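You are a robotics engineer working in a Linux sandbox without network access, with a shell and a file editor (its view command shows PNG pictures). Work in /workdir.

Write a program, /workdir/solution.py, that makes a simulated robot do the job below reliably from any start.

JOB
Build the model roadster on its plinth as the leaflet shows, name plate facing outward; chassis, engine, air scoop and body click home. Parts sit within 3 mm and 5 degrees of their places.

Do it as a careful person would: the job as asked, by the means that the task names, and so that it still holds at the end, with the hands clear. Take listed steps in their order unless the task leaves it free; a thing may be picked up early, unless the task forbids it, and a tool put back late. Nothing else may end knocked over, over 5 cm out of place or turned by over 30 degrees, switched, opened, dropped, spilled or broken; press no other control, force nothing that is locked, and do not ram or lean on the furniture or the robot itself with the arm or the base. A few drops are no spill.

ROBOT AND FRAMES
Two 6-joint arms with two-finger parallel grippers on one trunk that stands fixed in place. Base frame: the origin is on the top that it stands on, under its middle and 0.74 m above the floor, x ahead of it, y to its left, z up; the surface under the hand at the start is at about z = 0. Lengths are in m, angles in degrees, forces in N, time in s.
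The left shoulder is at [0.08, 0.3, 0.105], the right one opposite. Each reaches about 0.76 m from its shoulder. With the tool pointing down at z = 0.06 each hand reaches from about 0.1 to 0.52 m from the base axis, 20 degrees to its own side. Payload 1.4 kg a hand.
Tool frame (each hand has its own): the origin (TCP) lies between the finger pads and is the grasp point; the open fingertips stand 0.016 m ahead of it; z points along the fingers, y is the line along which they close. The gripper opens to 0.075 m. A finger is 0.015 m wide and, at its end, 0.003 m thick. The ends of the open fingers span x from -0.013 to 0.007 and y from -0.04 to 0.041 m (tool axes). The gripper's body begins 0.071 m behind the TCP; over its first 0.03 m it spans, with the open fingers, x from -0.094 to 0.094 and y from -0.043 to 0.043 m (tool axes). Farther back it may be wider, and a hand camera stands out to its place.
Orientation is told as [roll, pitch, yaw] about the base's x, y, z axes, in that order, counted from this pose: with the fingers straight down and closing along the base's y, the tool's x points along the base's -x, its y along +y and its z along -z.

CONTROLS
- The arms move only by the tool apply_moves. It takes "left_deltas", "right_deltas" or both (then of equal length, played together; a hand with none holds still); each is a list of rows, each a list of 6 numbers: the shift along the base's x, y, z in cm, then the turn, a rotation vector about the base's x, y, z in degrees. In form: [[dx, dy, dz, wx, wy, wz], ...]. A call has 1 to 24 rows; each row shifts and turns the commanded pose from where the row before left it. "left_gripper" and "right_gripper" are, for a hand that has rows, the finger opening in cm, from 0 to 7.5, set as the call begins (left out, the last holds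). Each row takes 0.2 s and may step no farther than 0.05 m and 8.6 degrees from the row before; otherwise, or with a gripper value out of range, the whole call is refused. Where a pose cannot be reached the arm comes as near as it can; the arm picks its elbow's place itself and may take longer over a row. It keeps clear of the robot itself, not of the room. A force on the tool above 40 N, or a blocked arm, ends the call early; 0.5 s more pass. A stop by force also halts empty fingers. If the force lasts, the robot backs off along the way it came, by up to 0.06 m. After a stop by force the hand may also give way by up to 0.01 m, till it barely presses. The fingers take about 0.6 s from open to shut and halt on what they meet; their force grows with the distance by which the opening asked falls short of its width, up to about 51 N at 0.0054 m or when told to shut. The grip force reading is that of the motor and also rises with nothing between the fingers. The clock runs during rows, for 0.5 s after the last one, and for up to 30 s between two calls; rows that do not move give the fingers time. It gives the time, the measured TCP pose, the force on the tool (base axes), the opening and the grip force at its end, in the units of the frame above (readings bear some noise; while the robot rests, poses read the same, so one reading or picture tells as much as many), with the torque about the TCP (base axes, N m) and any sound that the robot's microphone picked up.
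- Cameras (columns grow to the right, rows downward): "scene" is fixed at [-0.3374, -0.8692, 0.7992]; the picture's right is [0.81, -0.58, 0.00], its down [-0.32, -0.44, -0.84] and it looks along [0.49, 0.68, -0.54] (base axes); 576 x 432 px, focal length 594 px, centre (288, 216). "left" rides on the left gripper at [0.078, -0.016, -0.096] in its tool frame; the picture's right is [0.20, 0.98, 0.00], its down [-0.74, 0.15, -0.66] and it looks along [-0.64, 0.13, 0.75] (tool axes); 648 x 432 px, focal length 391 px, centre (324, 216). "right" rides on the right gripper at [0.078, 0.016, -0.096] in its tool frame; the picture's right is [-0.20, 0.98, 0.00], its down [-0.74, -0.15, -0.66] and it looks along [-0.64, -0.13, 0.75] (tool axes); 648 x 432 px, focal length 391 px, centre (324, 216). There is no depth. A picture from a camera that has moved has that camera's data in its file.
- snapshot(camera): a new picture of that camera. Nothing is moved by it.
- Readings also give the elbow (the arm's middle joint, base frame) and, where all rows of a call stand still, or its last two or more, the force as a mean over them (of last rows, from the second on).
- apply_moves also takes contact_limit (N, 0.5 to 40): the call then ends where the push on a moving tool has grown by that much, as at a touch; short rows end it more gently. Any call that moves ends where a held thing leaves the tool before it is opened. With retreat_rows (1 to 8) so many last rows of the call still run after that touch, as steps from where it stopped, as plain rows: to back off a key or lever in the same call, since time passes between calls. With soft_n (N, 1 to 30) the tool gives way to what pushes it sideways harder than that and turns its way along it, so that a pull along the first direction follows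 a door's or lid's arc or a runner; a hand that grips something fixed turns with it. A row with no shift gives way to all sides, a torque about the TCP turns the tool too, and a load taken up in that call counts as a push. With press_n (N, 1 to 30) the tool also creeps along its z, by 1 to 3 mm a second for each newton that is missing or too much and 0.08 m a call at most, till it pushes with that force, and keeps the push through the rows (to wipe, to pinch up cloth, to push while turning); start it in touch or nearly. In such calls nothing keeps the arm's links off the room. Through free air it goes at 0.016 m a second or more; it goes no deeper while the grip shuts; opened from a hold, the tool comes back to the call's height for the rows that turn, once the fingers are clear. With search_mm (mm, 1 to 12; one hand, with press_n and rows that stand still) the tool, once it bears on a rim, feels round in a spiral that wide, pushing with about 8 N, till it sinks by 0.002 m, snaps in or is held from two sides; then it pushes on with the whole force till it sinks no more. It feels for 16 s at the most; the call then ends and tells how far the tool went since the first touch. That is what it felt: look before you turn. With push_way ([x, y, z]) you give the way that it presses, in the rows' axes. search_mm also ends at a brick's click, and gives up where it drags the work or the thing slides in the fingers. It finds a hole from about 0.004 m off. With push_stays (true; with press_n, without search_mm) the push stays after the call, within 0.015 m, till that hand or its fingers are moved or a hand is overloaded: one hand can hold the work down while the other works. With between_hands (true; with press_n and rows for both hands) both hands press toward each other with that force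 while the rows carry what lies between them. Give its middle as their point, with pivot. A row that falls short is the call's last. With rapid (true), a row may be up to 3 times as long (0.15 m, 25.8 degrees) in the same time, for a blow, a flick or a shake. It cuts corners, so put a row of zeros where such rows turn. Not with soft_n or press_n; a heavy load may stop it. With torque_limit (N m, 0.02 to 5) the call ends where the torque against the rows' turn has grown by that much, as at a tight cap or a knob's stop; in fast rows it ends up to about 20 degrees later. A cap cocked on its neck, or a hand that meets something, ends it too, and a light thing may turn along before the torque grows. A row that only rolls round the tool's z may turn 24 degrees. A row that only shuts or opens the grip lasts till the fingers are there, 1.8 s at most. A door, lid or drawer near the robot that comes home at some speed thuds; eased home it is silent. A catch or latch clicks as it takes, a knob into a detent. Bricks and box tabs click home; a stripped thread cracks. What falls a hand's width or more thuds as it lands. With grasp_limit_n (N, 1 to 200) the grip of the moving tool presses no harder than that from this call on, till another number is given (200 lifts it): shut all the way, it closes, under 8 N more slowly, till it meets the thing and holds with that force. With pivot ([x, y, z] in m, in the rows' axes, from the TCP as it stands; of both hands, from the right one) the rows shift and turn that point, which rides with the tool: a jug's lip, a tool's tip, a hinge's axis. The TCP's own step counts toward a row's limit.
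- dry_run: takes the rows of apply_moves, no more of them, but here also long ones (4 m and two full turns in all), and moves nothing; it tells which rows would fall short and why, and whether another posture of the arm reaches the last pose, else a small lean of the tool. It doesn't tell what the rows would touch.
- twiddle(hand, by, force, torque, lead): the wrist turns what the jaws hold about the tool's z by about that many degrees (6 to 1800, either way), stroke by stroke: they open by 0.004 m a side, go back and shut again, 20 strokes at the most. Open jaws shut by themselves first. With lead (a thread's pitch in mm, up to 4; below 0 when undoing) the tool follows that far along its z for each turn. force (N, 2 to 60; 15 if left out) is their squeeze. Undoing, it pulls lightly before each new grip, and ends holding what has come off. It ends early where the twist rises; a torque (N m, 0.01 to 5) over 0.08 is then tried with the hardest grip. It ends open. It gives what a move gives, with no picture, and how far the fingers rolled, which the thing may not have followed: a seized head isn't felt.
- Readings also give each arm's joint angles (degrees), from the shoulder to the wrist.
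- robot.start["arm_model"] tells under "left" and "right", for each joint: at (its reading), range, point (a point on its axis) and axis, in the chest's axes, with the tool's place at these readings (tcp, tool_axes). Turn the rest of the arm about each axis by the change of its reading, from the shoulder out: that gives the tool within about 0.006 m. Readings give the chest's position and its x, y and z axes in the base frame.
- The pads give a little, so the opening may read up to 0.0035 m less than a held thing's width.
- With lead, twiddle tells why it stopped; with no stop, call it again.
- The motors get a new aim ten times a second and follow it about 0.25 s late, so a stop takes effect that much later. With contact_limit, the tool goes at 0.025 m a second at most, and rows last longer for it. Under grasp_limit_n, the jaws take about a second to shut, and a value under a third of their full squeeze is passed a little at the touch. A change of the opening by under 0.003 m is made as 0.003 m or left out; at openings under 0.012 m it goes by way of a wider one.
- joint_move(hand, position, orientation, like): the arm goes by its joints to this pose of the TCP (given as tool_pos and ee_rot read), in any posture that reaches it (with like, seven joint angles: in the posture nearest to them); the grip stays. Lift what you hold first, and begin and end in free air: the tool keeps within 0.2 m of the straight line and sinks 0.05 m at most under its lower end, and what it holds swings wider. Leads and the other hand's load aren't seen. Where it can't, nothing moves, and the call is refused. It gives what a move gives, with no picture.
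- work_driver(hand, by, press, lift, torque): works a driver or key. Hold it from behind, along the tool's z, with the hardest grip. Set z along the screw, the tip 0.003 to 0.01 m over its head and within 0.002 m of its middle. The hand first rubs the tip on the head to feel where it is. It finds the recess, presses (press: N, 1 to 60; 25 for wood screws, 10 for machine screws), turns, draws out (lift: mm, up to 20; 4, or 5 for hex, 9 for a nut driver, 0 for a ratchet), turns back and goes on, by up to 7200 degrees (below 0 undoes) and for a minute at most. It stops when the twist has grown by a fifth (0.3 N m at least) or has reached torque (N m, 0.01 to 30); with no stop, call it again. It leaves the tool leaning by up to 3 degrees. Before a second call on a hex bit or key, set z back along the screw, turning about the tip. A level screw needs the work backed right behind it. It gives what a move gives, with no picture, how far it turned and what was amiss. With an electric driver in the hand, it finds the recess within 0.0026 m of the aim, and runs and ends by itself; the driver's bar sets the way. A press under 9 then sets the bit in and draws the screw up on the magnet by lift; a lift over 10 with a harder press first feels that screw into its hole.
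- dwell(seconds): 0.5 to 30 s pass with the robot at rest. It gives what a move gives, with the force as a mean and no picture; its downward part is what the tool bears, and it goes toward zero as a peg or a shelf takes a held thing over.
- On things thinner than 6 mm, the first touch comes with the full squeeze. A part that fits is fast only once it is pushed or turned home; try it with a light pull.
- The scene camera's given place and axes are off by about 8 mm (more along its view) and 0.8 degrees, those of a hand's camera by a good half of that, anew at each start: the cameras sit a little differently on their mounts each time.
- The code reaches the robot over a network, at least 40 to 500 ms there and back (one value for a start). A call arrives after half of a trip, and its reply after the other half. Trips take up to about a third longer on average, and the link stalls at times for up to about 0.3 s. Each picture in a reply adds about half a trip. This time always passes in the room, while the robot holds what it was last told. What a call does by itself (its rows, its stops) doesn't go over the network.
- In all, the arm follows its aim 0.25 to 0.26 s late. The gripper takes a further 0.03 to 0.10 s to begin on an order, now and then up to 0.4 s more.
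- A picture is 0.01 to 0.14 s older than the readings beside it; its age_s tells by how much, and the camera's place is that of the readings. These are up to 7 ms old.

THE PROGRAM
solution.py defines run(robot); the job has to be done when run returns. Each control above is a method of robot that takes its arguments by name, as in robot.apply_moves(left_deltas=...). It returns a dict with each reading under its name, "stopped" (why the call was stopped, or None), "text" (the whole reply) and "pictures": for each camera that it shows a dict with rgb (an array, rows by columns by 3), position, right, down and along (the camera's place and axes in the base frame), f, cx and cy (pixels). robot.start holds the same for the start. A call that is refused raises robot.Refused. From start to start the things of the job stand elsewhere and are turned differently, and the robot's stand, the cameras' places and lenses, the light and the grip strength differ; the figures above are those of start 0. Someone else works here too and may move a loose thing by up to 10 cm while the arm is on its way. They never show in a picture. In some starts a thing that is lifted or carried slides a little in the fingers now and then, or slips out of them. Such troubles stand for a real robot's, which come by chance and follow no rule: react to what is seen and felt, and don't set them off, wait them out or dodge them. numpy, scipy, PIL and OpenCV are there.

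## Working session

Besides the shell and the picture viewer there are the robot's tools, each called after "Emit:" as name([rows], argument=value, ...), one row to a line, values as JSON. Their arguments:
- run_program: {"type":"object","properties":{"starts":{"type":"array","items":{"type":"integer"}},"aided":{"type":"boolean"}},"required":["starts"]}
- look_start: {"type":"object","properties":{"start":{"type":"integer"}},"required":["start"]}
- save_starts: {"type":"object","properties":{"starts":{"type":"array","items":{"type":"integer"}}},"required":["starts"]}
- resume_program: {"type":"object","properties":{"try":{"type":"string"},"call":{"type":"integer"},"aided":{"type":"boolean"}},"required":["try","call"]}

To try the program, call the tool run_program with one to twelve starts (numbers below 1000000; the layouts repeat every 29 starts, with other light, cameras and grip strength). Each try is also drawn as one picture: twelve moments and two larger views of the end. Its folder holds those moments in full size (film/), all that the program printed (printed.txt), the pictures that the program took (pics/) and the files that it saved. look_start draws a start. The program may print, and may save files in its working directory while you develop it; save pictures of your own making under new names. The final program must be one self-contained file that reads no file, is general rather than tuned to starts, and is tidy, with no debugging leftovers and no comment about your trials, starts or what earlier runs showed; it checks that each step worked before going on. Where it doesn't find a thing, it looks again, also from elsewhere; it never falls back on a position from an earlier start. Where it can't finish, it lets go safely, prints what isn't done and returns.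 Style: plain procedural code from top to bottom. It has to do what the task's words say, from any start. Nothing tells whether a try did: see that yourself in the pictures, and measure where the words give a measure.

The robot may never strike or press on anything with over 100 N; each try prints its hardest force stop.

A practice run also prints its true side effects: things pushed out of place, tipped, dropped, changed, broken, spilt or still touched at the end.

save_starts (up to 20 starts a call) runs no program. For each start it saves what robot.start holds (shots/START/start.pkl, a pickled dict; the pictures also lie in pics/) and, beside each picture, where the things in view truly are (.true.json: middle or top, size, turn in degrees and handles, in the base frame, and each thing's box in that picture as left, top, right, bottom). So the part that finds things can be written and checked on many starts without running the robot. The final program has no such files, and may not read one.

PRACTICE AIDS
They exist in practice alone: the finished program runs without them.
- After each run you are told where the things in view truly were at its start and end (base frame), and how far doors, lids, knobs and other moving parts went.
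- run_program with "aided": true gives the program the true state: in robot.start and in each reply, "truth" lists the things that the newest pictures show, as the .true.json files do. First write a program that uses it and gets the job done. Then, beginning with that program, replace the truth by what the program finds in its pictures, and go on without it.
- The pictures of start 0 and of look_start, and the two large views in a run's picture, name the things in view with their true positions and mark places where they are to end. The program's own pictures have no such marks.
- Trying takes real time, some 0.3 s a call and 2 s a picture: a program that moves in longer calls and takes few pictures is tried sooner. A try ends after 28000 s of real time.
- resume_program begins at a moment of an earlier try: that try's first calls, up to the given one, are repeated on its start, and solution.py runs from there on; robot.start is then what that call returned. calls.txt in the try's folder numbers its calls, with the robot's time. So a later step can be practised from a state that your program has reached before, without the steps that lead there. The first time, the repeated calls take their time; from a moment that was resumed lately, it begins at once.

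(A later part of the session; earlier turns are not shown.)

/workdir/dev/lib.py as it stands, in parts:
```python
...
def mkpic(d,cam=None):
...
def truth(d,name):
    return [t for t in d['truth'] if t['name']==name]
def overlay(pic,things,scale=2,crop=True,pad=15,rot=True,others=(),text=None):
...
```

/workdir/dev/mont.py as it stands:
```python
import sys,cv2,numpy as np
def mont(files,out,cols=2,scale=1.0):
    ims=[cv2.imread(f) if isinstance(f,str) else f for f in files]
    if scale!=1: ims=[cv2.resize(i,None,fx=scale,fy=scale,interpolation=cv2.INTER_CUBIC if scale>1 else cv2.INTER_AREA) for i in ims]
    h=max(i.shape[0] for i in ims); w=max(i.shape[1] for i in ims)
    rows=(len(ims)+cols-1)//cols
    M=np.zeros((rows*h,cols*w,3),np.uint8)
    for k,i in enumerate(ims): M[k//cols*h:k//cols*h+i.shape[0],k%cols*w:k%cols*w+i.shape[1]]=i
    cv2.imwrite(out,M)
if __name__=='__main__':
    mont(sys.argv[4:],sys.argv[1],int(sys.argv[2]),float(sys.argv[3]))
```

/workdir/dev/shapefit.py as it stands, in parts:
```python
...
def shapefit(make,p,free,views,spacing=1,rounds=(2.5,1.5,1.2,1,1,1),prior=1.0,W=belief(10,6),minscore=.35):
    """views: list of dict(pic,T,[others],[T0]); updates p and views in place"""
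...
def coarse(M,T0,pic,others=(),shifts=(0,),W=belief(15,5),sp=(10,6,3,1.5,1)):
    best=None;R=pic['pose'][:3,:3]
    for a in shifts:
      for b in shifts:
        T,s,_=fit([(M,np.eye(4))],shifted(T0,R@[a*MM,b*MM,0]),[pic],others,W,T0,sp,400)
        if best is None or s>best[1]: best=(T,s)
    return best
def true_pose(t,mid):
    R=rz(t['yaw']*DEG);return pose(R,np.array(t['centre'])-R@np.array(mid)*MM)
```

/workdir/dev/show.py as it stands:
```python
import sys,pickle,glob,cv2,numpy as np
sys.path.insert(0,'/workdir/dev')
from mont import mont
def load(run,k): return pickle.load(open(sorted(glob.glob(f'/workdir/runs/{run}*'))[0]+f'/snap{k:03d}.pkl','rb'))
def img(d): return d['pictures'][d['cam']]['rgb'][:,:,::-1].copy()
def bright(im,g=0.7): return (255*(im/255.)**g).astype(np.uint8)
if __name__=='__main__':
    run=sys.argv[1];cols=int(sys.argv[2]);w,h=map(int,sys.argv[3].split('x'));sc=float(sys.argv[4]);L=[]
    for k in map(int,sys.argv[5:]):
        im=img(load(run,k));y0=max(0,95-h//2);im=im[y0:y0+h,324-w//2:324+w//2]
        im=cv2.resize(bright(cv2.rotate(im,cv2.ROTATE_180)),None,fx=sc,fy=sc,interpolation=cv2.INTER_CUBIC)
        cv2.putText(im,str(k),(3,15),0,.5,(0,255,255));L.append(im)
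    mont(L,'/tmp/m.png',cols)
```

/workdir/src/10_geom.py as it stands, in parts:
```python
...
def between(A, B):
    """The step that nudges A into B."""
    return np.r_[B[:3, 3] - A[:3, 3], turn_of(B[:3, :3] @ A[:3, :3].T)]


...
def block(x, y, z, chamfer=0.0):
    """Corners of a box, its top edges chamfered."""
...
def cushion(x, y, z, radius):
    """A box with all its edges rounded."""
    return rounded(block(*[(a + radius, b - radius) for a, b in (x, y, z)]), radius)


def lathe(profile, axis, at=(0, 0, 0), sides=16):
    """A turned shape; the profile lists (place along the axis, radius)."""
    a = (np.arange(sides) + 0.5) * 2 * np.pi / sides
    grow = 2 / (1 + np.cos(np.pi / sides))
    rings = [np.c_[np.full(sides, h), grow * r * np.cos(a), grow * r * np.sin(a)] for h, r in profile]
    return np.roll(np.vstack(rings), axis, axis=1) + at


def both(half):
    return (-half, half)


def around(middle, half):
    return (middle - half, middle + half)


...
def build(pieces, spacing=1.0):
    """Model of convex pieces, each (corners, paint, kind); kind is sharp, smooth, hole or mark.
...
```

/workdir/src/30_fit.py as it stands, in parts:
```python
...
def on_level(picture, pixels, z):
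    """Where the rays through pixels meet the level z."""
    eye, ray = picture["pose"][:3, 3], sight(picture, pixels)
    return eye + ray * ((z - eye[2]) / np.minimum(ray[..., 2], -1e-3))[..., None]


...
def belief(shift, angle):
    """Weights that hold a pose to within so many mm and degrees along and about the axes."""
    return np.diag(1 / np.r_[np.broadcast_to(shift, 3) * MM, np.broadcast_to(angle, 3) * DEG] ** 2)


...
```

View /tmp/m.png

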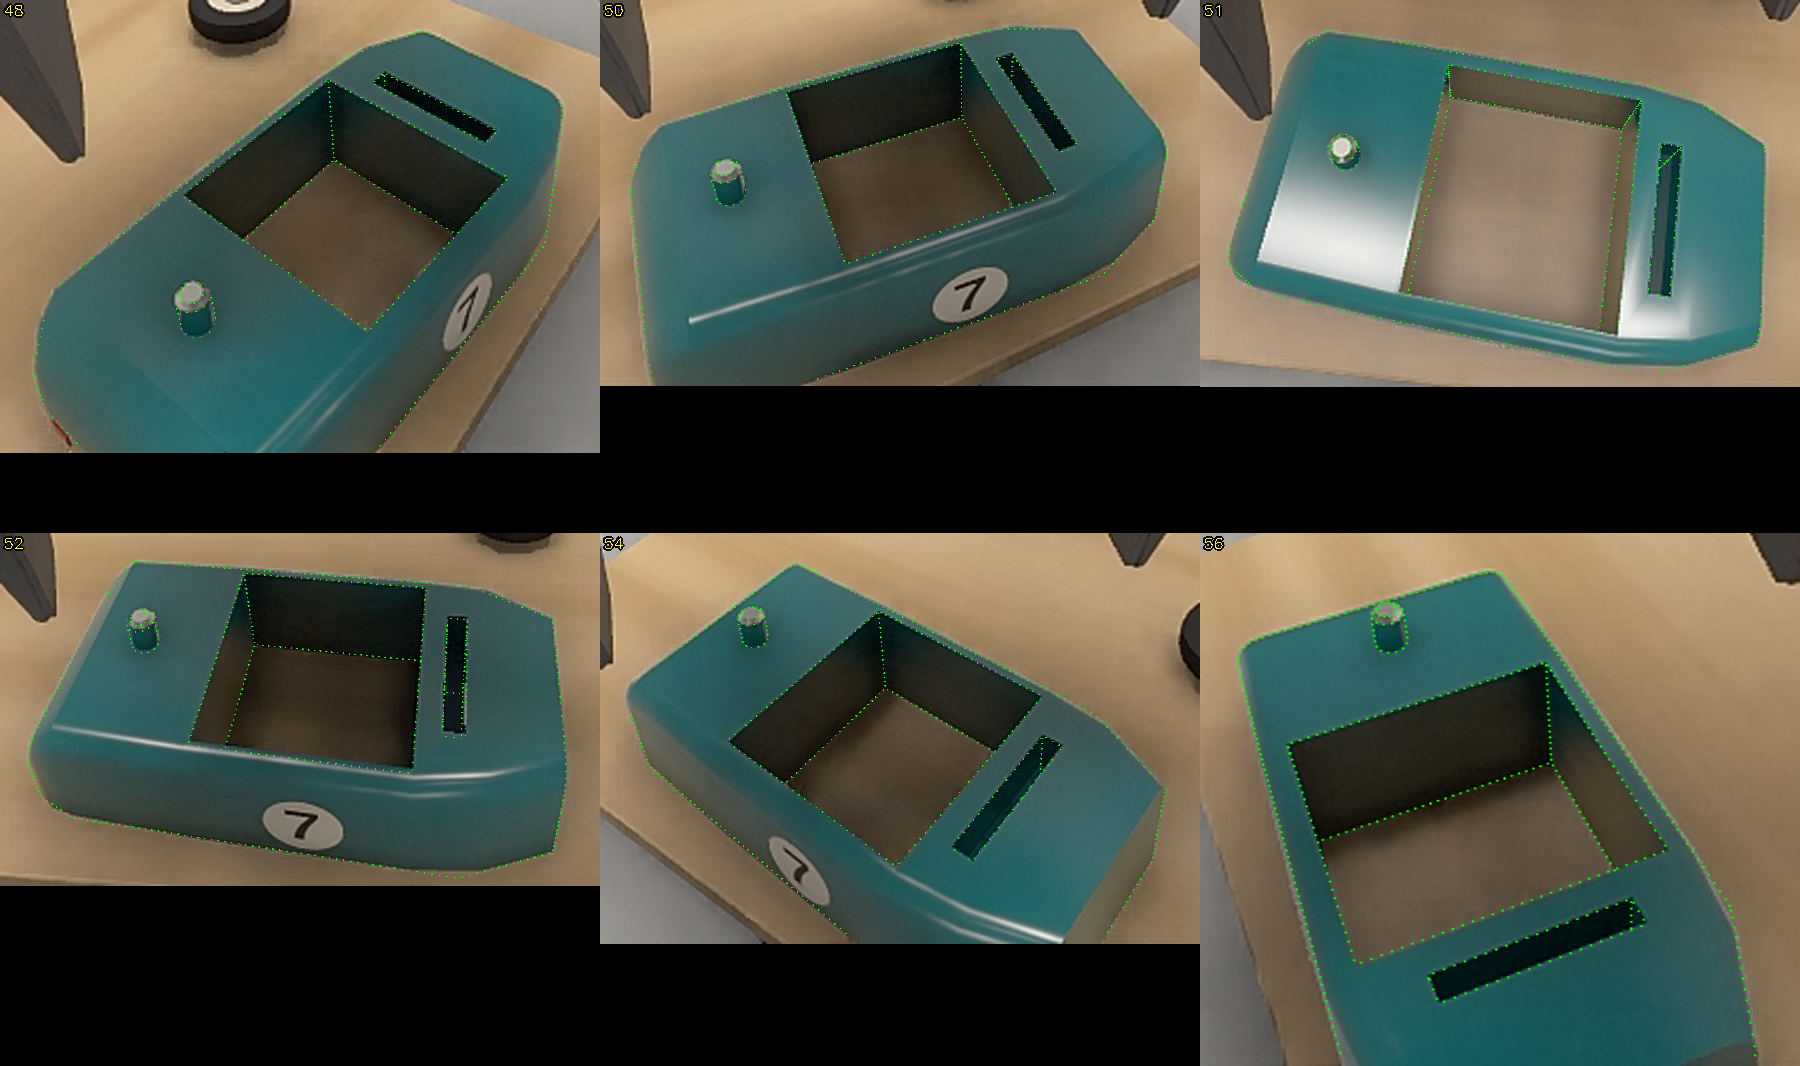

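```bash
cd /workdir/dev; cat > m2.py <<'E'
from shapefit import *
p=dict(x0=-55.5,w0=23,h0=14,xa=-52.5,wa=27,ha=21.5,x1=-45.9,w1=28.6,h1=26,x2=30,xb=43,wb=27,x3=56,w3=21,r=5,ca=-16.5,cb=27.8,cw=24.12,sx=35.26,sl=2.2,sw=15.33,px=-33.7,pr=3,ph=34,pc=1,sd=16)
def make(p):
    g=type('P',(),p);V=[]
    for x,w,h in((g.x0,g.w0,g.h0),(g.xa,g.wa,g.ha),(g.x1,g.w1,g.h1),(g.x2,g.w1,g.h1),(g.xb,g.wb,g.h1),(g.x3,g.w3,g.h1)):
        for s in(1,-1):
            V+=[(x,s*w,0)]+[(x,s*(w-g.r+g.r*np.cos(a)),h-g.r+g.r*np.sin(a)) for a in np.radians([0,30,60,90])]
    return [(np.array(V,float),'teal','smooth'),(block((g.ca,g.cb),both(g.cw),(0,g.h1)),'dark','hole'),(block(around(g.sx,g.sl),both(g.sw),(g.sd,g.h1)),'dark','hole'),
      (lathe([(g.h1,g.pr),(g.ph-g.pc,g.pr),(g.ph,g.pr-g.pc)],2,(g.px,0,0),12),'chrome','sharp')]
views=[dict(pic=mkpic(load(run,k)),T=T,T0=T0,k=k,run=run) for run,k,T,T0,s in pickle.load(open('bodyviews.pkl','rb'))]
M=shapefit(make,p,[k for k in p if k not in('x3','x0','x2','xa')],views,1.5,rounds=(1.5,1.2,1,1,1,.8,.8,.7,.7),prior=1.5)
E
python3 m2.py; cd ..; python3 dev/show.py 006 4 200x170 2.3 26 27 28 29 30 31 32 33 17 18 19 20 21 22 23 24
```

```text
w0=23.22(0.34) h0=13.29(0.46) wa=25.99(0.17) ha=19.36(0.28) x1=-45.75(0.19) w1=28.83(0.05) h1=26.09(0.08) xb=42.18(0.45) wb=27.20(0.16) w3=20.96(0.11) r=5.05(0.14) ca=-16.45(0.10) cb=27.81(0.06) cw=24.12(0.04) sx=35.30(0.06) sl=2.21(0.03) sw=15.32(0.07) px=-33.62(0.13) pr=2.92(0.04) ph=34.25(0.13) pc=0.98(0.06) sd=17.09(0.23)
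scores [0.72 0.7  0.71 0.65 0.71 0.73 0.72 0.68 0.7  0.73 0.72 0.65 0.76 0.65 0.74 0.67 0.75 0.77 0.76 0.77 0.81 0.78 0.77 0.83 0.8  0.75 0.75 0.75 0.78 0.73 0.76 0.75 0.74 0.67 0.61 0.63 0.61 0.65 0.57
 0.59 0.3  0.64]
```

View /tmp/m.png

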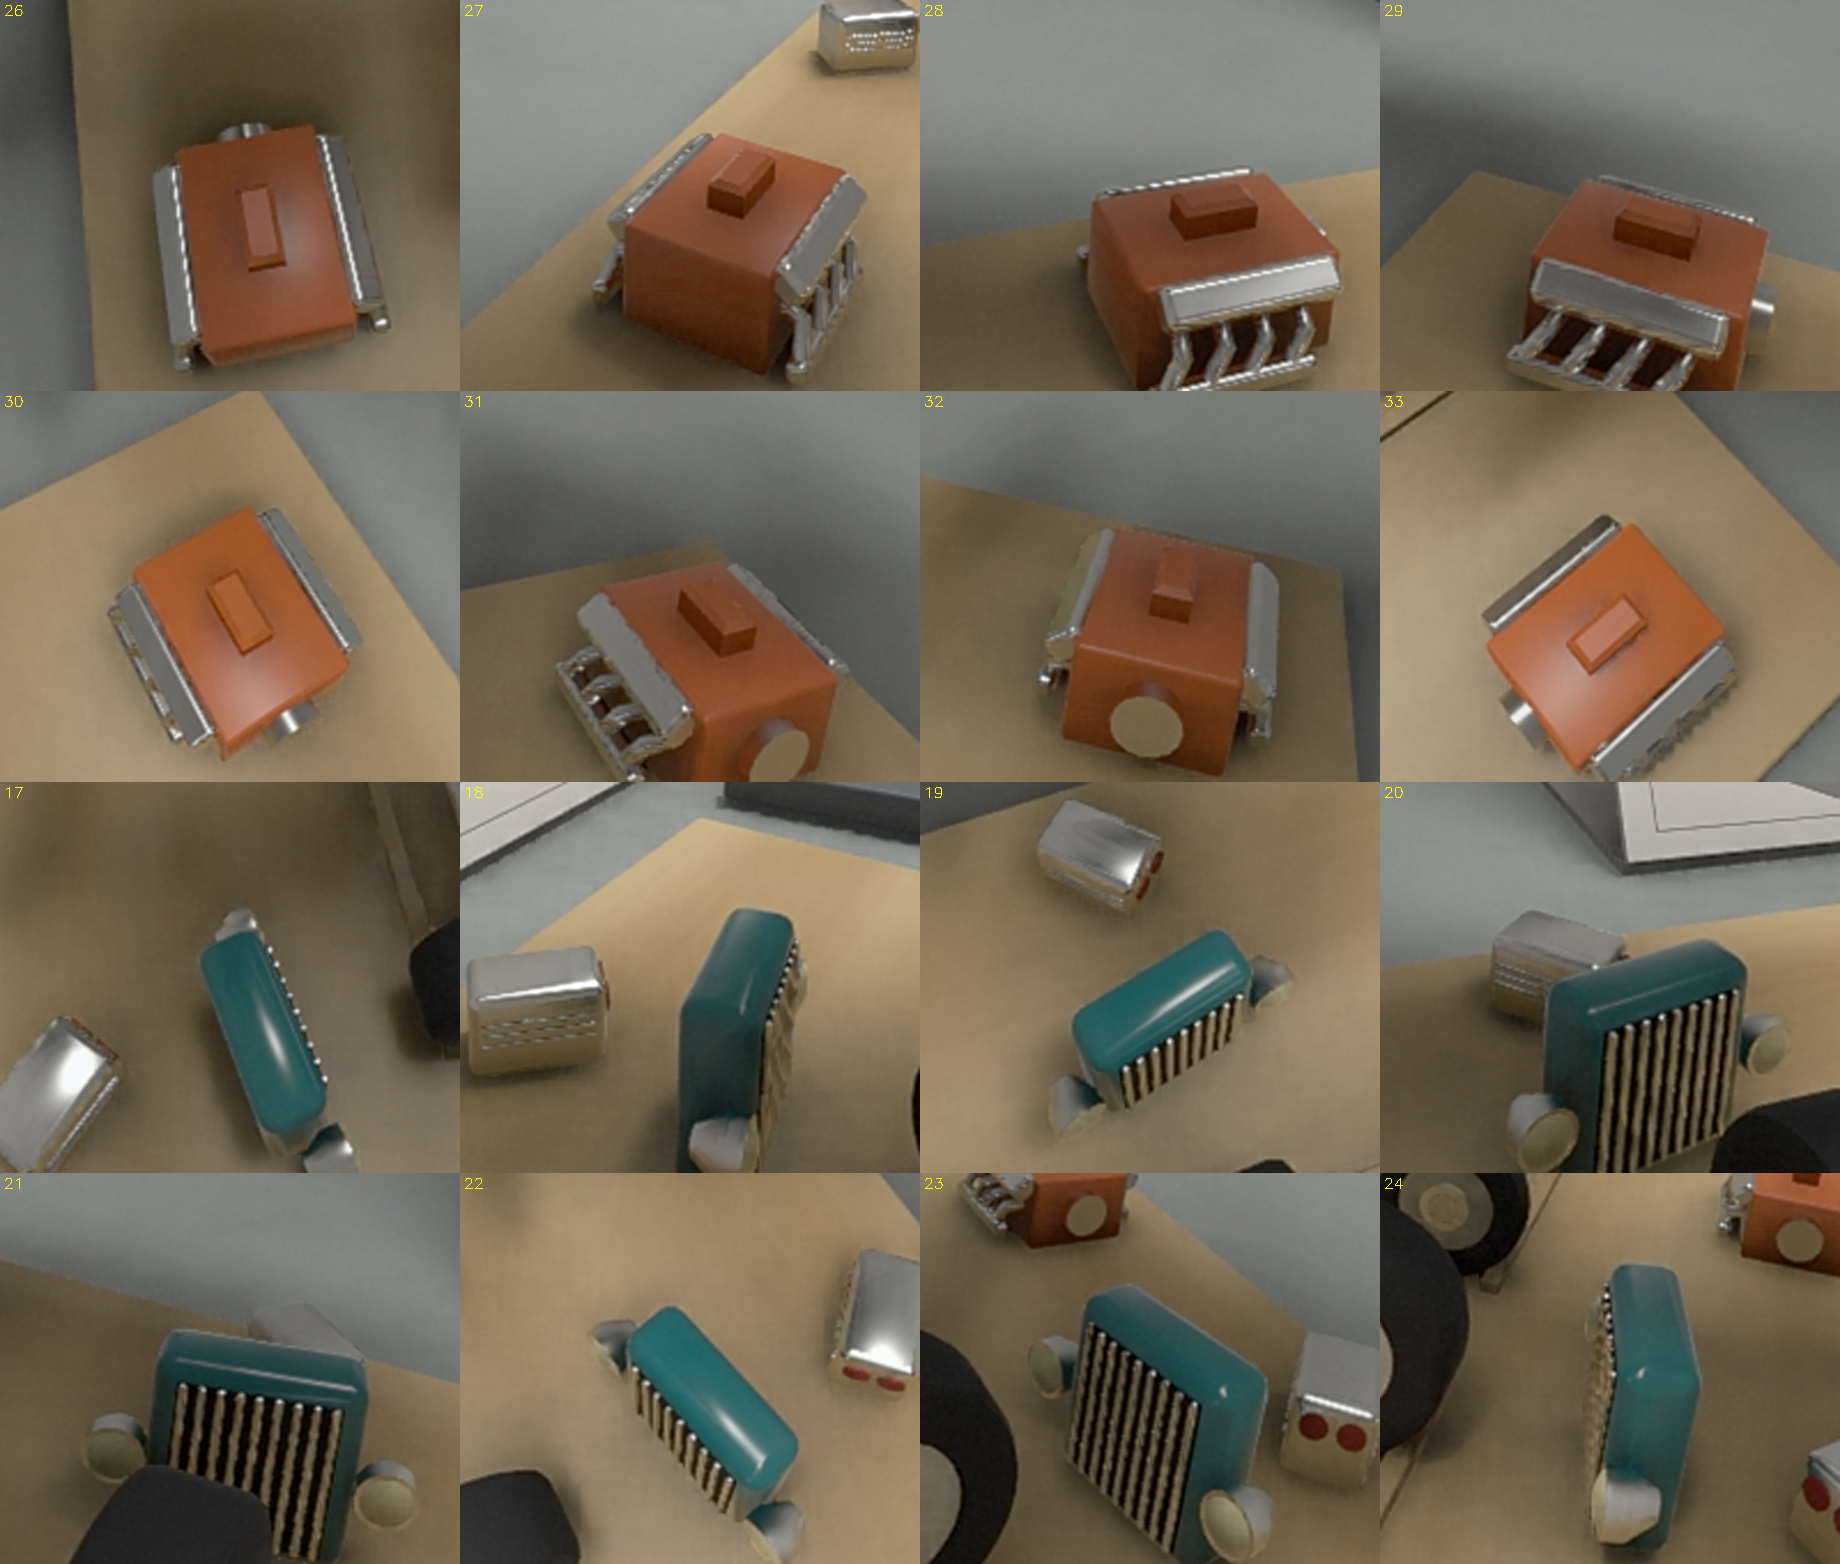

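```bash
cd /workdir; python3 dev/show.py 006 8 110x120 2.1 34 35 36 37 38 39 40 41; cp /tmp/m.png /tmp/m1.png;python3 dev/show.py 006 7 150x170 1.76 58 59 60 61 62 63 64 65 66 67 68 69 70 71; cp /tmp/m.png /tmp/m2.png;python3 dev/show.py 006 5 180x160 2.05 72 73 74 76 78; cp /tmp/m.png /tmp/m3.png;python3 dev/show.py 006 5 250x190 1.48 81 82 83 84 85 86 87 88 90 91;  python3 -c "
import cv2,numpy as np
L=[cv2.imread('/tmp/m%s.png'%k) for k in('1','2','3','')];w=min(a.shape[1] for a in L);cv2.imwrite('/tmp/m.png',np.vstack([a[:,:w] for a in L]))"
```

```text
(no output)
```

View /tmp/m.png

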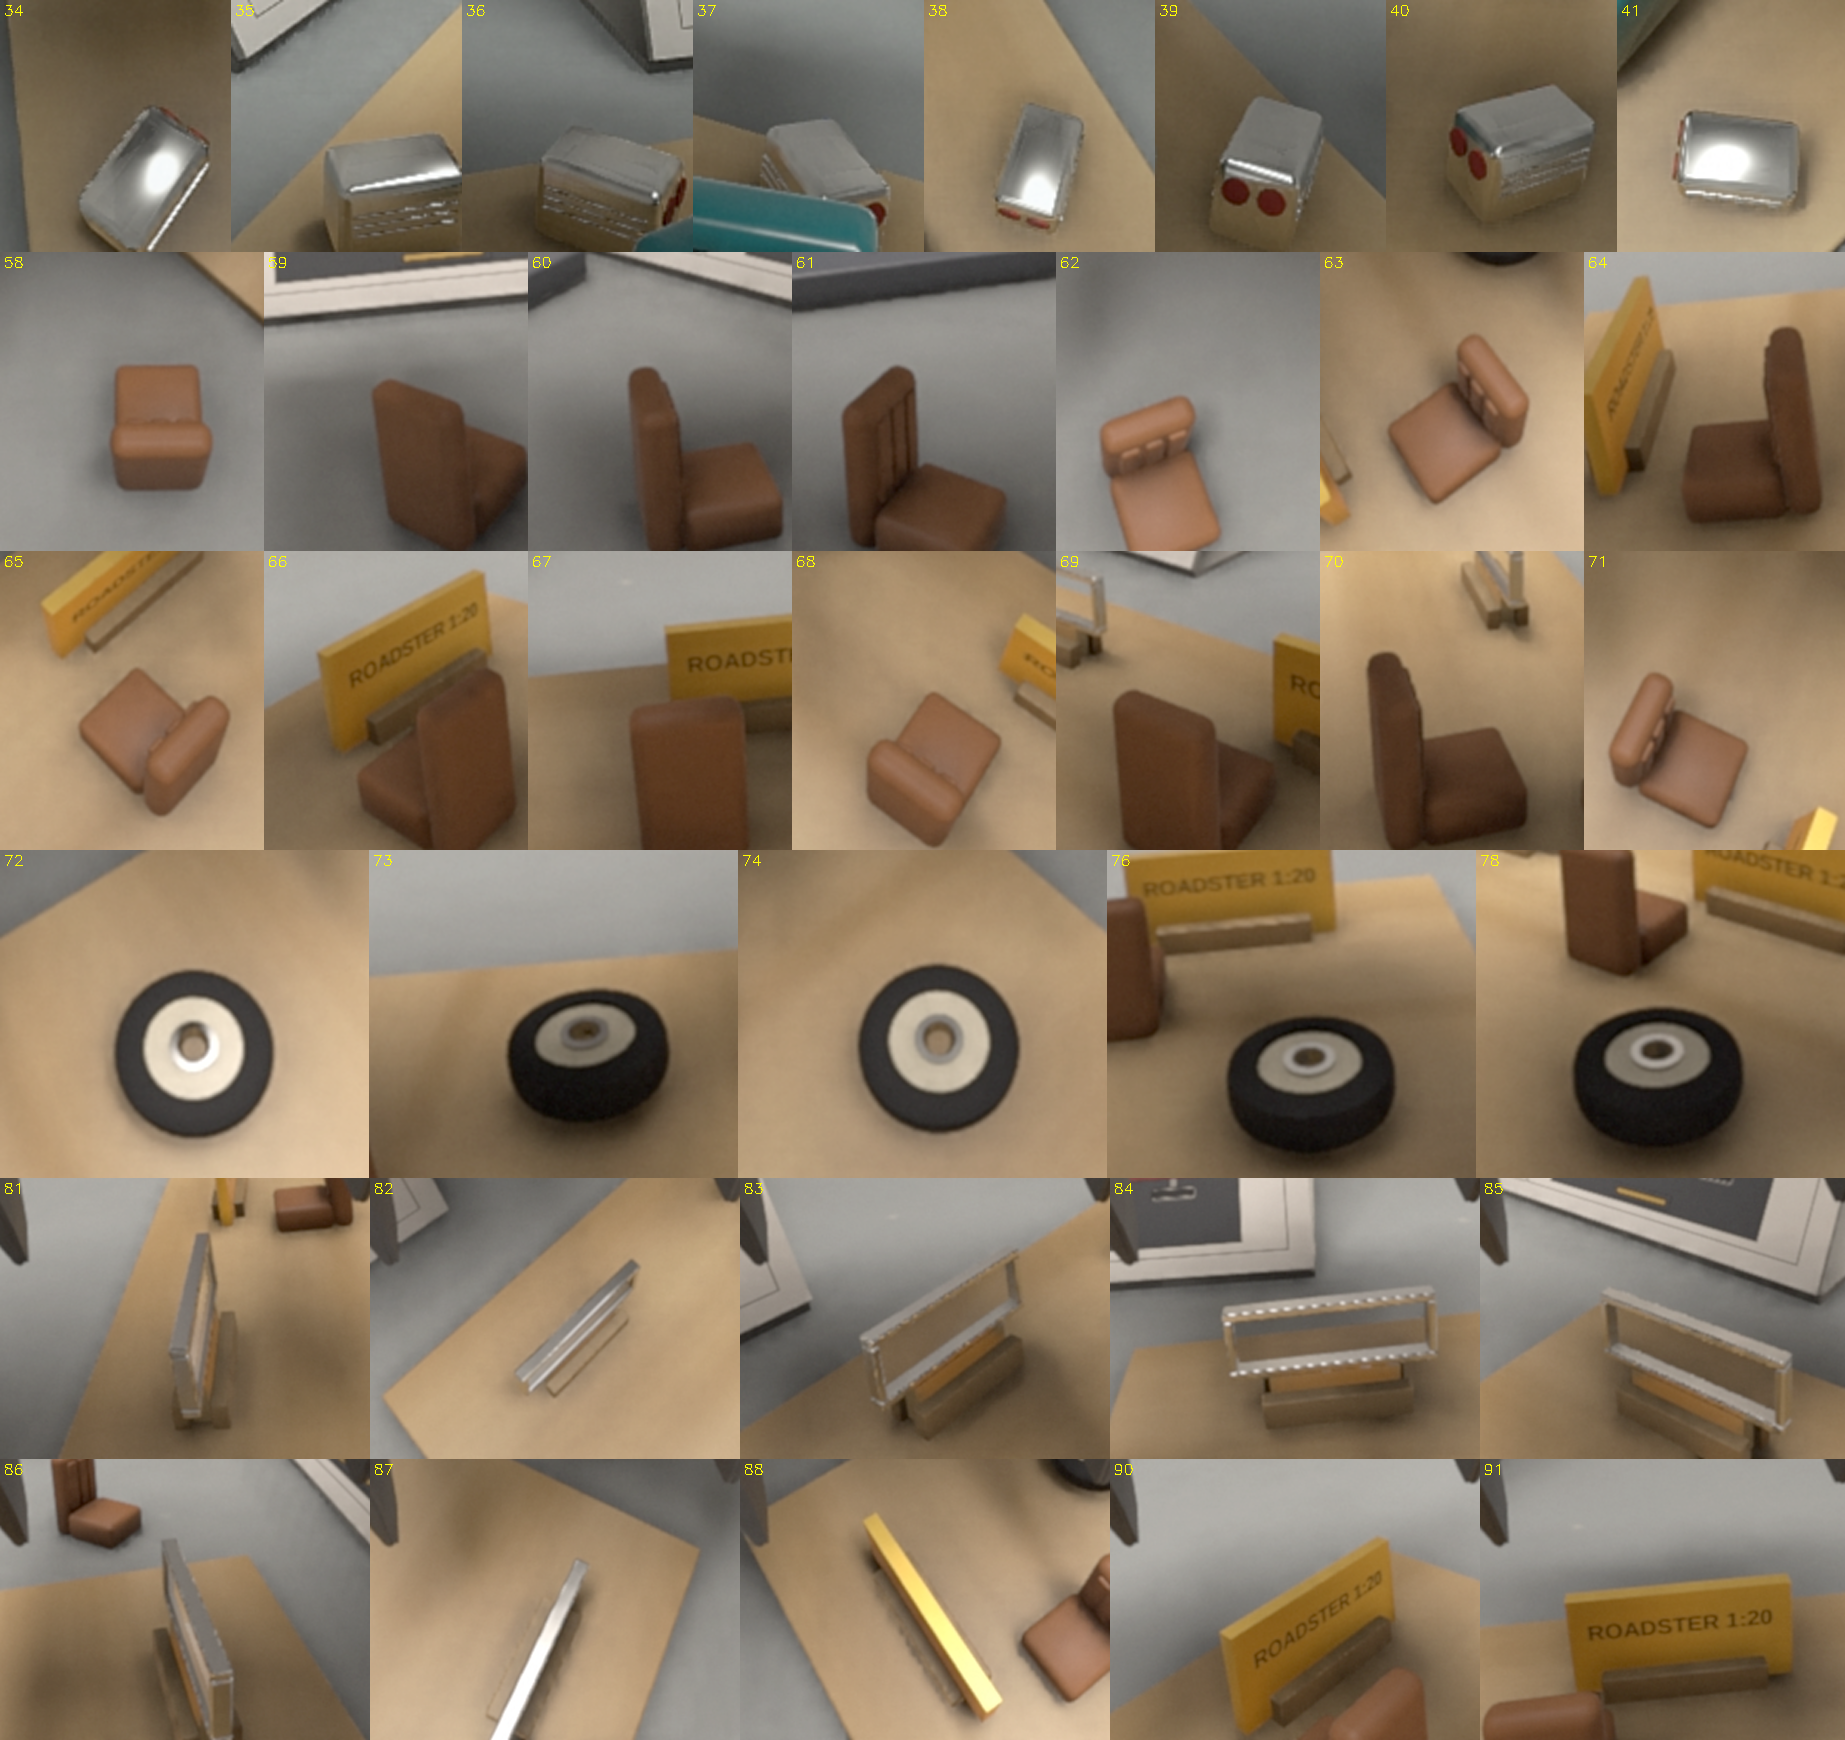

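```bash
cd /workdir/dev; cat > m_small.py <<'E'
from shapefit import *
S={}
def G(p): return type('P',(),p)
def engine(p):
    g=G(p);L=[(block(both(g.l),both(g.w),(0,g.h)),'orange','sharp'),(block(around(g.sx,g.sl),both(g.sw),(g.h,g.sh),g.c),'orange','sharp'),(lathe([(g.l,g.pr),(g.px,g.pr)],0,(0,0,g.pz),12),'chrome','sharp')]
    for s in(1,-1):
        L.append((block(both(g.cl),both(g.cw),both(g.ct))@rx(-s*g.ca*10*DEG).T+[0,s*g.cy,g.cz],'chrome','sharp'))
        L.append((lathe([(g.qa,g.qr),(g.qb,g.qr)],0,(0,s*g.qy,g.qz),8),'chrome','smooth'))
    return L
S['engine']=(engine,dict(l=16,w=11,h=17,sx=0,sl=6,sw=2.5,sh=22,c=.9,pr=5,px=19,pz=8,cl=14,cw=3,ct=1.8,ca=3.5,cy=13,cz=14.5,qa=-16,qb=9,qr=1.4,qy=16.5,qz=4),('l','c','qr'),'model engine',[1.5,0,11],range(26,34))
def radiator(p):
    g=G(p);L=[(cushion(both(g.t),both(g.w),(0,g.h),g.r),'teal','smooth'),(block((g.t-.5,g.gx),both(g.gw),(g.ga,g.gb)),'grille','sharp')]
    for s in(1,-1): L.append((lathe([(g.la,g.lq),(g.lm,g.lr),(g.lb,g.lr)],0,(0,s*g.ly,g.lz),12),'chrome','smooth'))
    return L
S['radiator']=(radiator,dict(t=5.5,w=15,h=30,r=3,gx=6.3,gw=11.5,ga=3,gb=27,la=-1,lq=2.5,lm=4,lr=4.3,lb=5.5,ly=19.2,lz=13),('h','lm'),'model radiator',[.5,0,15],range(17,26))
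def scoop(p):
    g=G(p);L=[(cushion(both(g.l),both(g.w),(0,g.h),g.r),'chrome','smooth')]
    for s in(1,-1): L.append((lathe([(g.l-.5,g.dr),(g.dx,g.dr)],0,(0,s*g.dy,g.dz),12),'red','sharp'))
    return L
S['scoop']=(scoop,dict(l=10.5,w=7,h=15,r=2,dr=2.3,dx=11.2,dy=3,dz=10),('l',),'air scoop',[.4,0,7.5],range(34,42))
def seat(p):
    g=G(p);return [(cushion((g.a,g.b),both(g.w),(0,g.h),g.r),'brown','smooth'),(cushion((g.c,g.d),both(g.v),(0,g.H),g.r),'brown','smooth')]
S['seat']=(seat,dict(a=-7,b=13.5,w=10,h=10,r=2,c=-13.5,d=-7,v=10,H=32),('H','c'),'bucket seat',[0,0,16],range(58,72))
def spare(p):
    g=G(p);return [(lathe([(0,g.q),(g.e,g.R),(g.h-g.e,g.R),(g.h,g.q)],2,sides=24),'black','smooth'),(lathe([(g.h-.5,g.hr),(g.h+.1,g.hr)],2,sides=20),'cream','sharp'),(lathe([(0,g.ir),(g.h+g.it,g.ir)],2,sides=12),'dark','hole')]
S['spare']=(spare,dict(q=13,e=2,R=15,h=9,hr=9.3,ir=3,it=.15),('R','it'),'spare wheel',[0,0,4.5],range(72,81))
def screen(p):
    g=G(p);return [(block(both(g.t),both(g.w),(g.a,g.h)),'chrome','sharp'),(block(both(g.t),both(g.iw),(g.ia,g.ib)),'chrome','hole'),(block(both(g.tt),both(g.tw),(0,g.a)),'chrome','sharp')]
S['screen']=(screen,dict(t=1.8,w=24,a=10,h=28,iw=22,ia=12,ib=26,tt=1.8,tw=15),('w',),'model windscreen',[0,0,14],range(81,88))
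def plate(p):
    g=G(p);return [(block(both(g.l),both(g.t),(0,g.h)),'gold','sharp')]
S['plate']=(plate,dict(l=27,t=1.8,h=26),('l',),'name plate',[0,0,13],range(88,96))
def axle(p):
    g=G(p);L=[(lathe([(-g.a,g.r),(g.a,g.r)],1,sides=12),'chrome','smooth')]
    for s in(1,-1):
        L.append((lathe([(s*g.a,g.q),(s*(g.a+g.e),g.R),(s*(g.b-g.e),g.R),(s*g.b,g.q)],1,sides=24),'black','smooth'))
        L.append((lathe([(s*(g.a-.1),g.hr),(s*(g.b+.1),g.hr)],1,sides=20),'cream','sharp'))
    return L
S['thin']=(axle,dict(a=32,r=2.8,q=14,e=2,R=16,b=40,hr=10),('R',),'thin-tyred axle',[0,0,0],range(0,17))
S['fat']=(axle,dict(a=32,r=2.8,q=16.5,e=2.5,R=19,b=46,hr=11.5),('R',),'fat-tyred axle',[0,0,0],range(0,17))
if __name__=='__main__':
  L=[]
  for n in sys.argv[1:]:
    make,p,fixed,name,mid,ks=S[n];M=build(make(p),.7);views=[]
    for k in ks:
      d=load('006',k)
      if d['tag']!=name: continue
      pic=mkpic(d);c=on_level(pic,[324,95],.02);T0=true_pose(min(truth(d,name),key=lambda t:np.linalg.norm(t['centre']-c)),mid)
      T,s=coarse(M,T0,pic,shifts=(-12,-8,-4,0,4,8,12),W=belief(10,2),sp=(6,3,1.5,1))
      views.append(dict(pic=pic,T=T,T0=T0,k=k,run='006',s=s))
    print(n);M=shapefit(make,p,[k for k in p if k not in fixed],views,.7,rounds=(2,2,1.5,1.2,1,1,1,.8,.8),prior=.7,W=belief(10,2))
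    for v in views: print('  ',v['k'],between(v['T0'],v['T'])/np.r_[[MM]*3,[DEG]*3])
    pickle.dump([(v['run'],v['k'],v['T'],v['T0'],v['s']) for v in views],open(n+'views.pkl','wb'))
    L+=[overlay(v['pic'],[(M,v['T'])],300,text=v['k'],pad=8) for v in views[:6]]
  mont(L,'/tmp/m.png',6)
E
python3 m_small.py engine radiator scoop seat
```

```text
engine
w=12.15(0.06) h=16.93(0.15) sx=-0.05(0.08) sl=6.04(0.06) sw=3.00(0.05) sh=22.21(0.17) pr=5.14(0.08) px=19.27(0.10) pz=8.74(0.18) cl=13.84(0.08) cw=2.72(0.04) ct=1.77(0.11) ca=3.40(0.11) cy=13.75(0.09) cz=14.38(0.17) qa=-15.65(0.17) qb=8.63(0.21) qy=16.54(0.09) qz=3.71(0.17)
scores [0.65 0.63 0.63 0.61 0.58 0.56 0.58 0.68]
   26 [-7.321  7.845 -2.265  1.249  3.766  1.181]
   27 [-8.683 -6.116 -6.52  -0.866  3.652  1.887]
   28 [-6.417 -8.998 -9.539 -0.801  2.261  0.846]
   29 [ -2.108  -9.647 -11.27   -0.018   0.983   1.7  ]
   30 [ -2.356 -10.506   2.021  -0.604   2.868   0.3  ]
   31 [ 0.366 -6.961 -9.711  0.522  2.92   1.427]
   32 [ 3.074 -1.924 -6.505  1.24   2.027  0.594]
   33 [ 5.201 -6.038 -4.614 -0.494  2.701  1.288]
radiator
t=5.34(0.10) w=15.03(0.14) r=2.72(0.24) gx=6.02(0.09) gw=11.25(0.13) ga=2.70(0.21) gb=27.33(0.21) la=-0.70(0.15) lq=2.18(0.15) lr=4.63(0.08) lb=5.61(0.12) ly=19.49(0.20) lz=13.94(0.14)
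scores [0.72 0.68 0.63 0.68 0.56 0.66 0.65 0.61 0.66]
   17 [-5.996 12.523 -1.558  2.049  2.038  0.753]
   18 [-11.496  -0.083  -5.642  -0.429   4.879   0.189]
   19 [-9.486  1.493  2.629  2.951  0.253  1.076]
   20 [-8.997 -4.313 -9.805 -0.998  2.594  0.615]
   21 [ -4.29   -5.772 -10.304  -0.216   2.262   0.111]
   22 [-2.701 -8.617  1.798 -0.66   1.963  0.744]
   23 [-0.505 -4.753 -7.282 -0.277  1.988 -0.516]
   24 [ 3.043  0.541 -4.496  1.677  1.469  0.405]
   25 [ 3.545 -3.631 -5.482 -1.059  2.175  0.999]
scoop
w=6.61(0.09) h=14.46(0.25) r=1.74(0.30) dr=2.37(0.10) dx=10.86(0.16) dy=2.97(0.13) dz=10.15(0.24)
scores [0.73 0.66 0.55 0.47 0.63 0.68 0.69 0.74]
   34 [-4.796 11.09   4.044  0.331  0.415  1.317]
   35 [-11.945   4.716  -2.579  -1.137   1.333   1.107]
   36 [-13.43   -2.563  -4.992  -1.64    1.989   0.763]
   37 [-10.38   -6.861  -6.308   0.684   0.686   1.144]
   38 [ -4.928 -10.161   8.515   0.193  -0.016   0.134]
   39 [-3.567 -8.128 -3.679  0.45   1.536  0.932]
   40 [ 3.257 -6.276  0.213  0.206  1.014  0.371]
   41 [  1.543  -0.799 -13.626   1.067   0.453   0.718]
seat
a=-7.12(0.21) b=13.49(0.19) w=10.10(0.09) h=9.81(0.21) r=2.40(0.16) d=-6.42(0.13) v=9.76(0.10)
scores [0.68 0.68 0.64 0.74 0.77 0.77 0.68 0.78 0.66 0.64 0.73 0.72 0.76 0.77]
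   58 [-6.109 -5.016  3.984 -2.191  0.506 -1.881]
   59 [ -4.131 -10.627  -9.73   -0.506   2.303  -1.379]
   60 [ -4.465 -11.839  -9.27    1.277   3.488   0.383]
   61 [ -3.836 -11.761  -7.07    0.46    4.005  -0.286]
   62 [  1.35  -18.098  -1.671  -0.662   2.941  -1.632]
   63 [ 0.268  3.905 -3.126  1.246  2.815 -1.833]
   64 [-3.323 -2.591 -6.504 -1.054  3.179 -1.887]
   65 [-7.228  1.636  4.622  0.509  3.097 -1.992]
   66 [-4.68  -2.202 -9.197 -0.107  2.237 -0.768]
   67 [-6.239 -3.715 -8.213  1.323  0.655 -1.15 ]
   68 [-8.254 -9.133  2.995  0.344  0.909 -1.669]
   69 [-5.162 -3.99  -8.267  1.818  2.995 -0.932]
   70 [-3.938 -5.202 -4.617  1.921  4.82  -0.801]
   71 [ -0.34  -11.966  -6.676  -0.67    2.441  -1.26 ]
```

View /tmp/m.png

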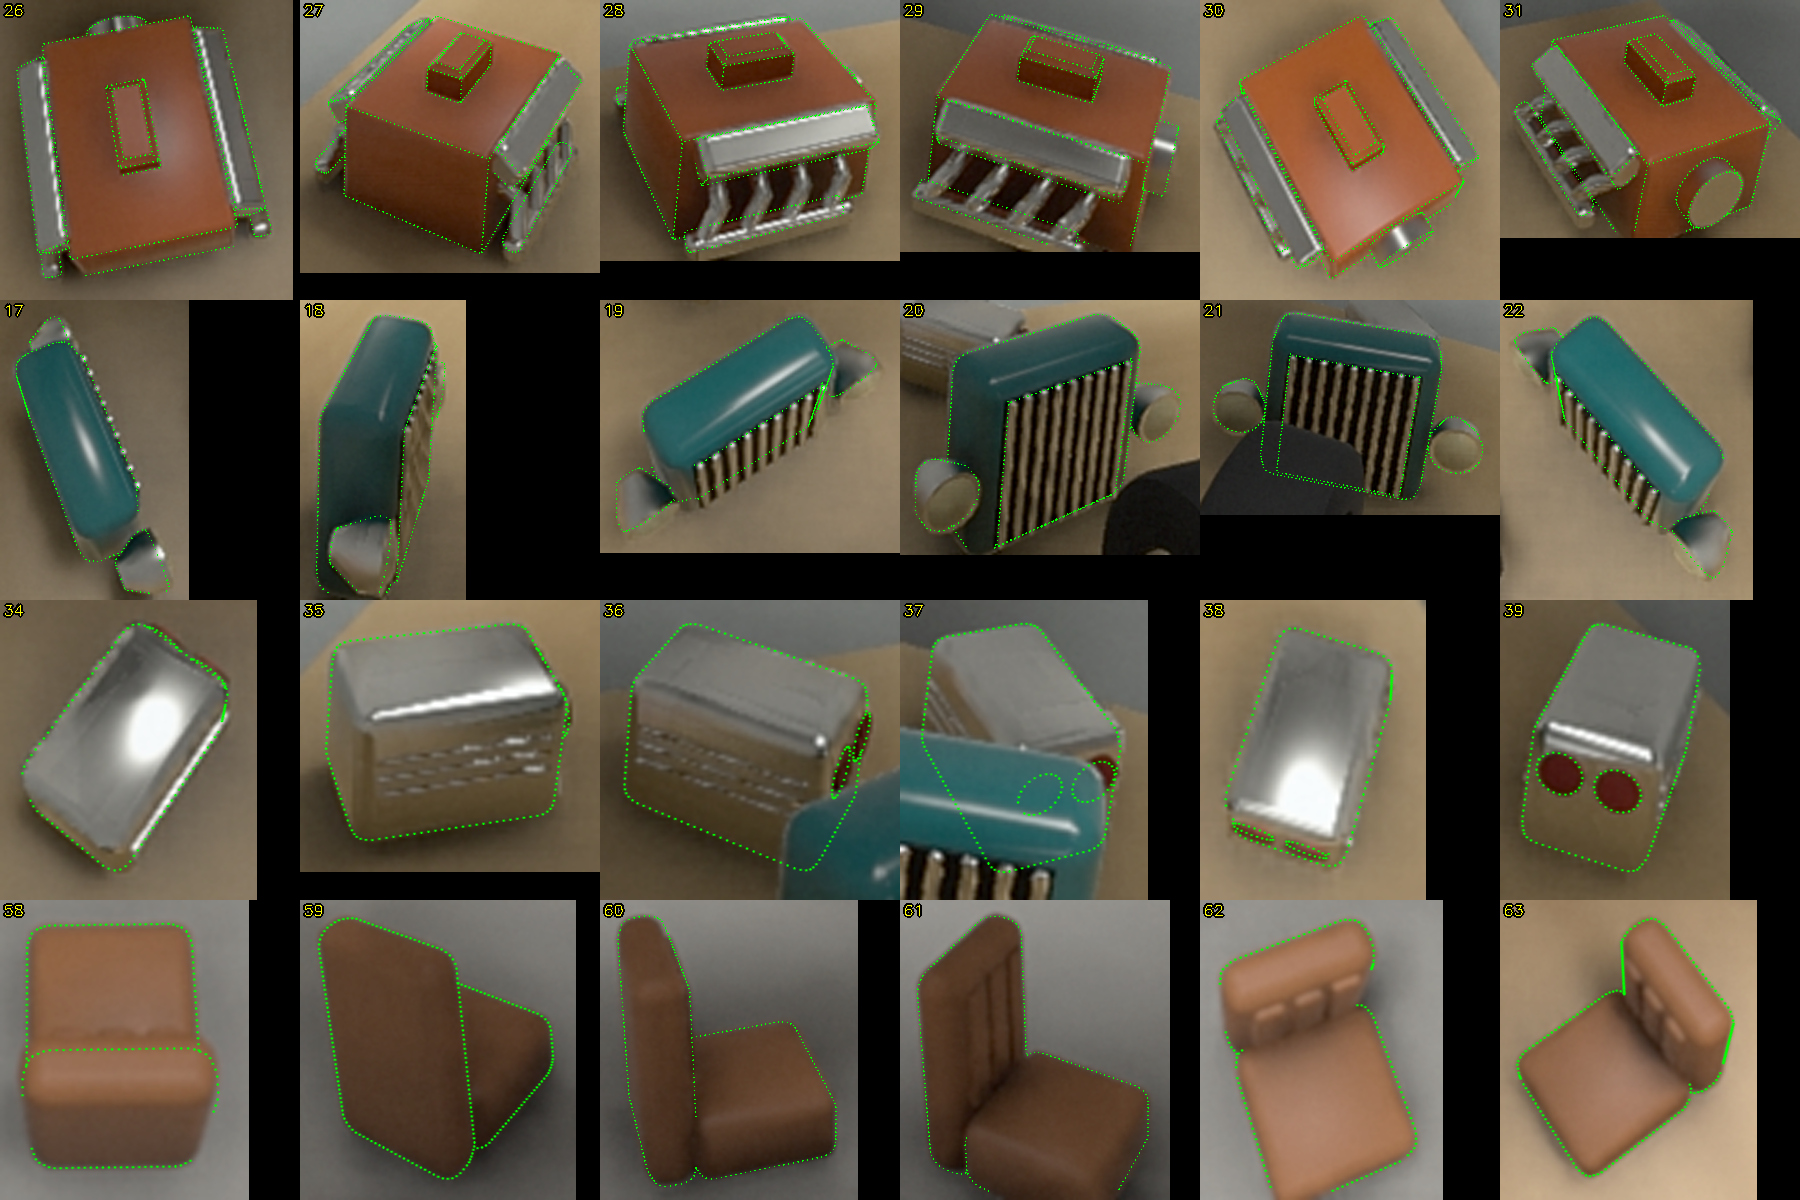

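```bash
cd /workdir/dev; python3 m_small.py spare screen plate thin fat | grep -v '^   '
```

```text
spare
q=13.00(0.70) e=0.81(0.15) h=7.59(0.17) hr=9.41(0.05) ir=3.03(0.07)
scores [0.84 0.8  0.83 0.8  0.8  0.86 0.79 0.8  0.87]
screen
t=1.89(0.03) a=10.69(0.17) h=27.17(0.30) iw=22.62(0.13) ia=10.72(0.17) ib=25.60(0.30) tt=1.90(0.05) tw=15.58(0.13)
scores [0.6  0.74 0.54 0.68 0.61 0.58 0.86]
plate
t=2.01(0.04) h=24.64(0.32)
scores [0.66 0.57 0.65 0.69 0.83 0.65 0.65 0.9 ]
thin
a=32.61(0.13) r=3.02(0.03) q=14.65(0.12) e=1.47(0.12) b=40.75(0.17) hr=10.14(0.06)
scores [0.79 0.77 0.71 0.71 0.53 0.49 0.76 0.78 0.8 ]
fat
a=32.46(0.09) r=3.01(0.03) q=17.29(0.13) e=1.55(0.10) b=46.75(0.14) hr=11.97(0.06)
scores [0.79 0.75 0.76 0.69 0.7  0.67 0.8  0.77]
```

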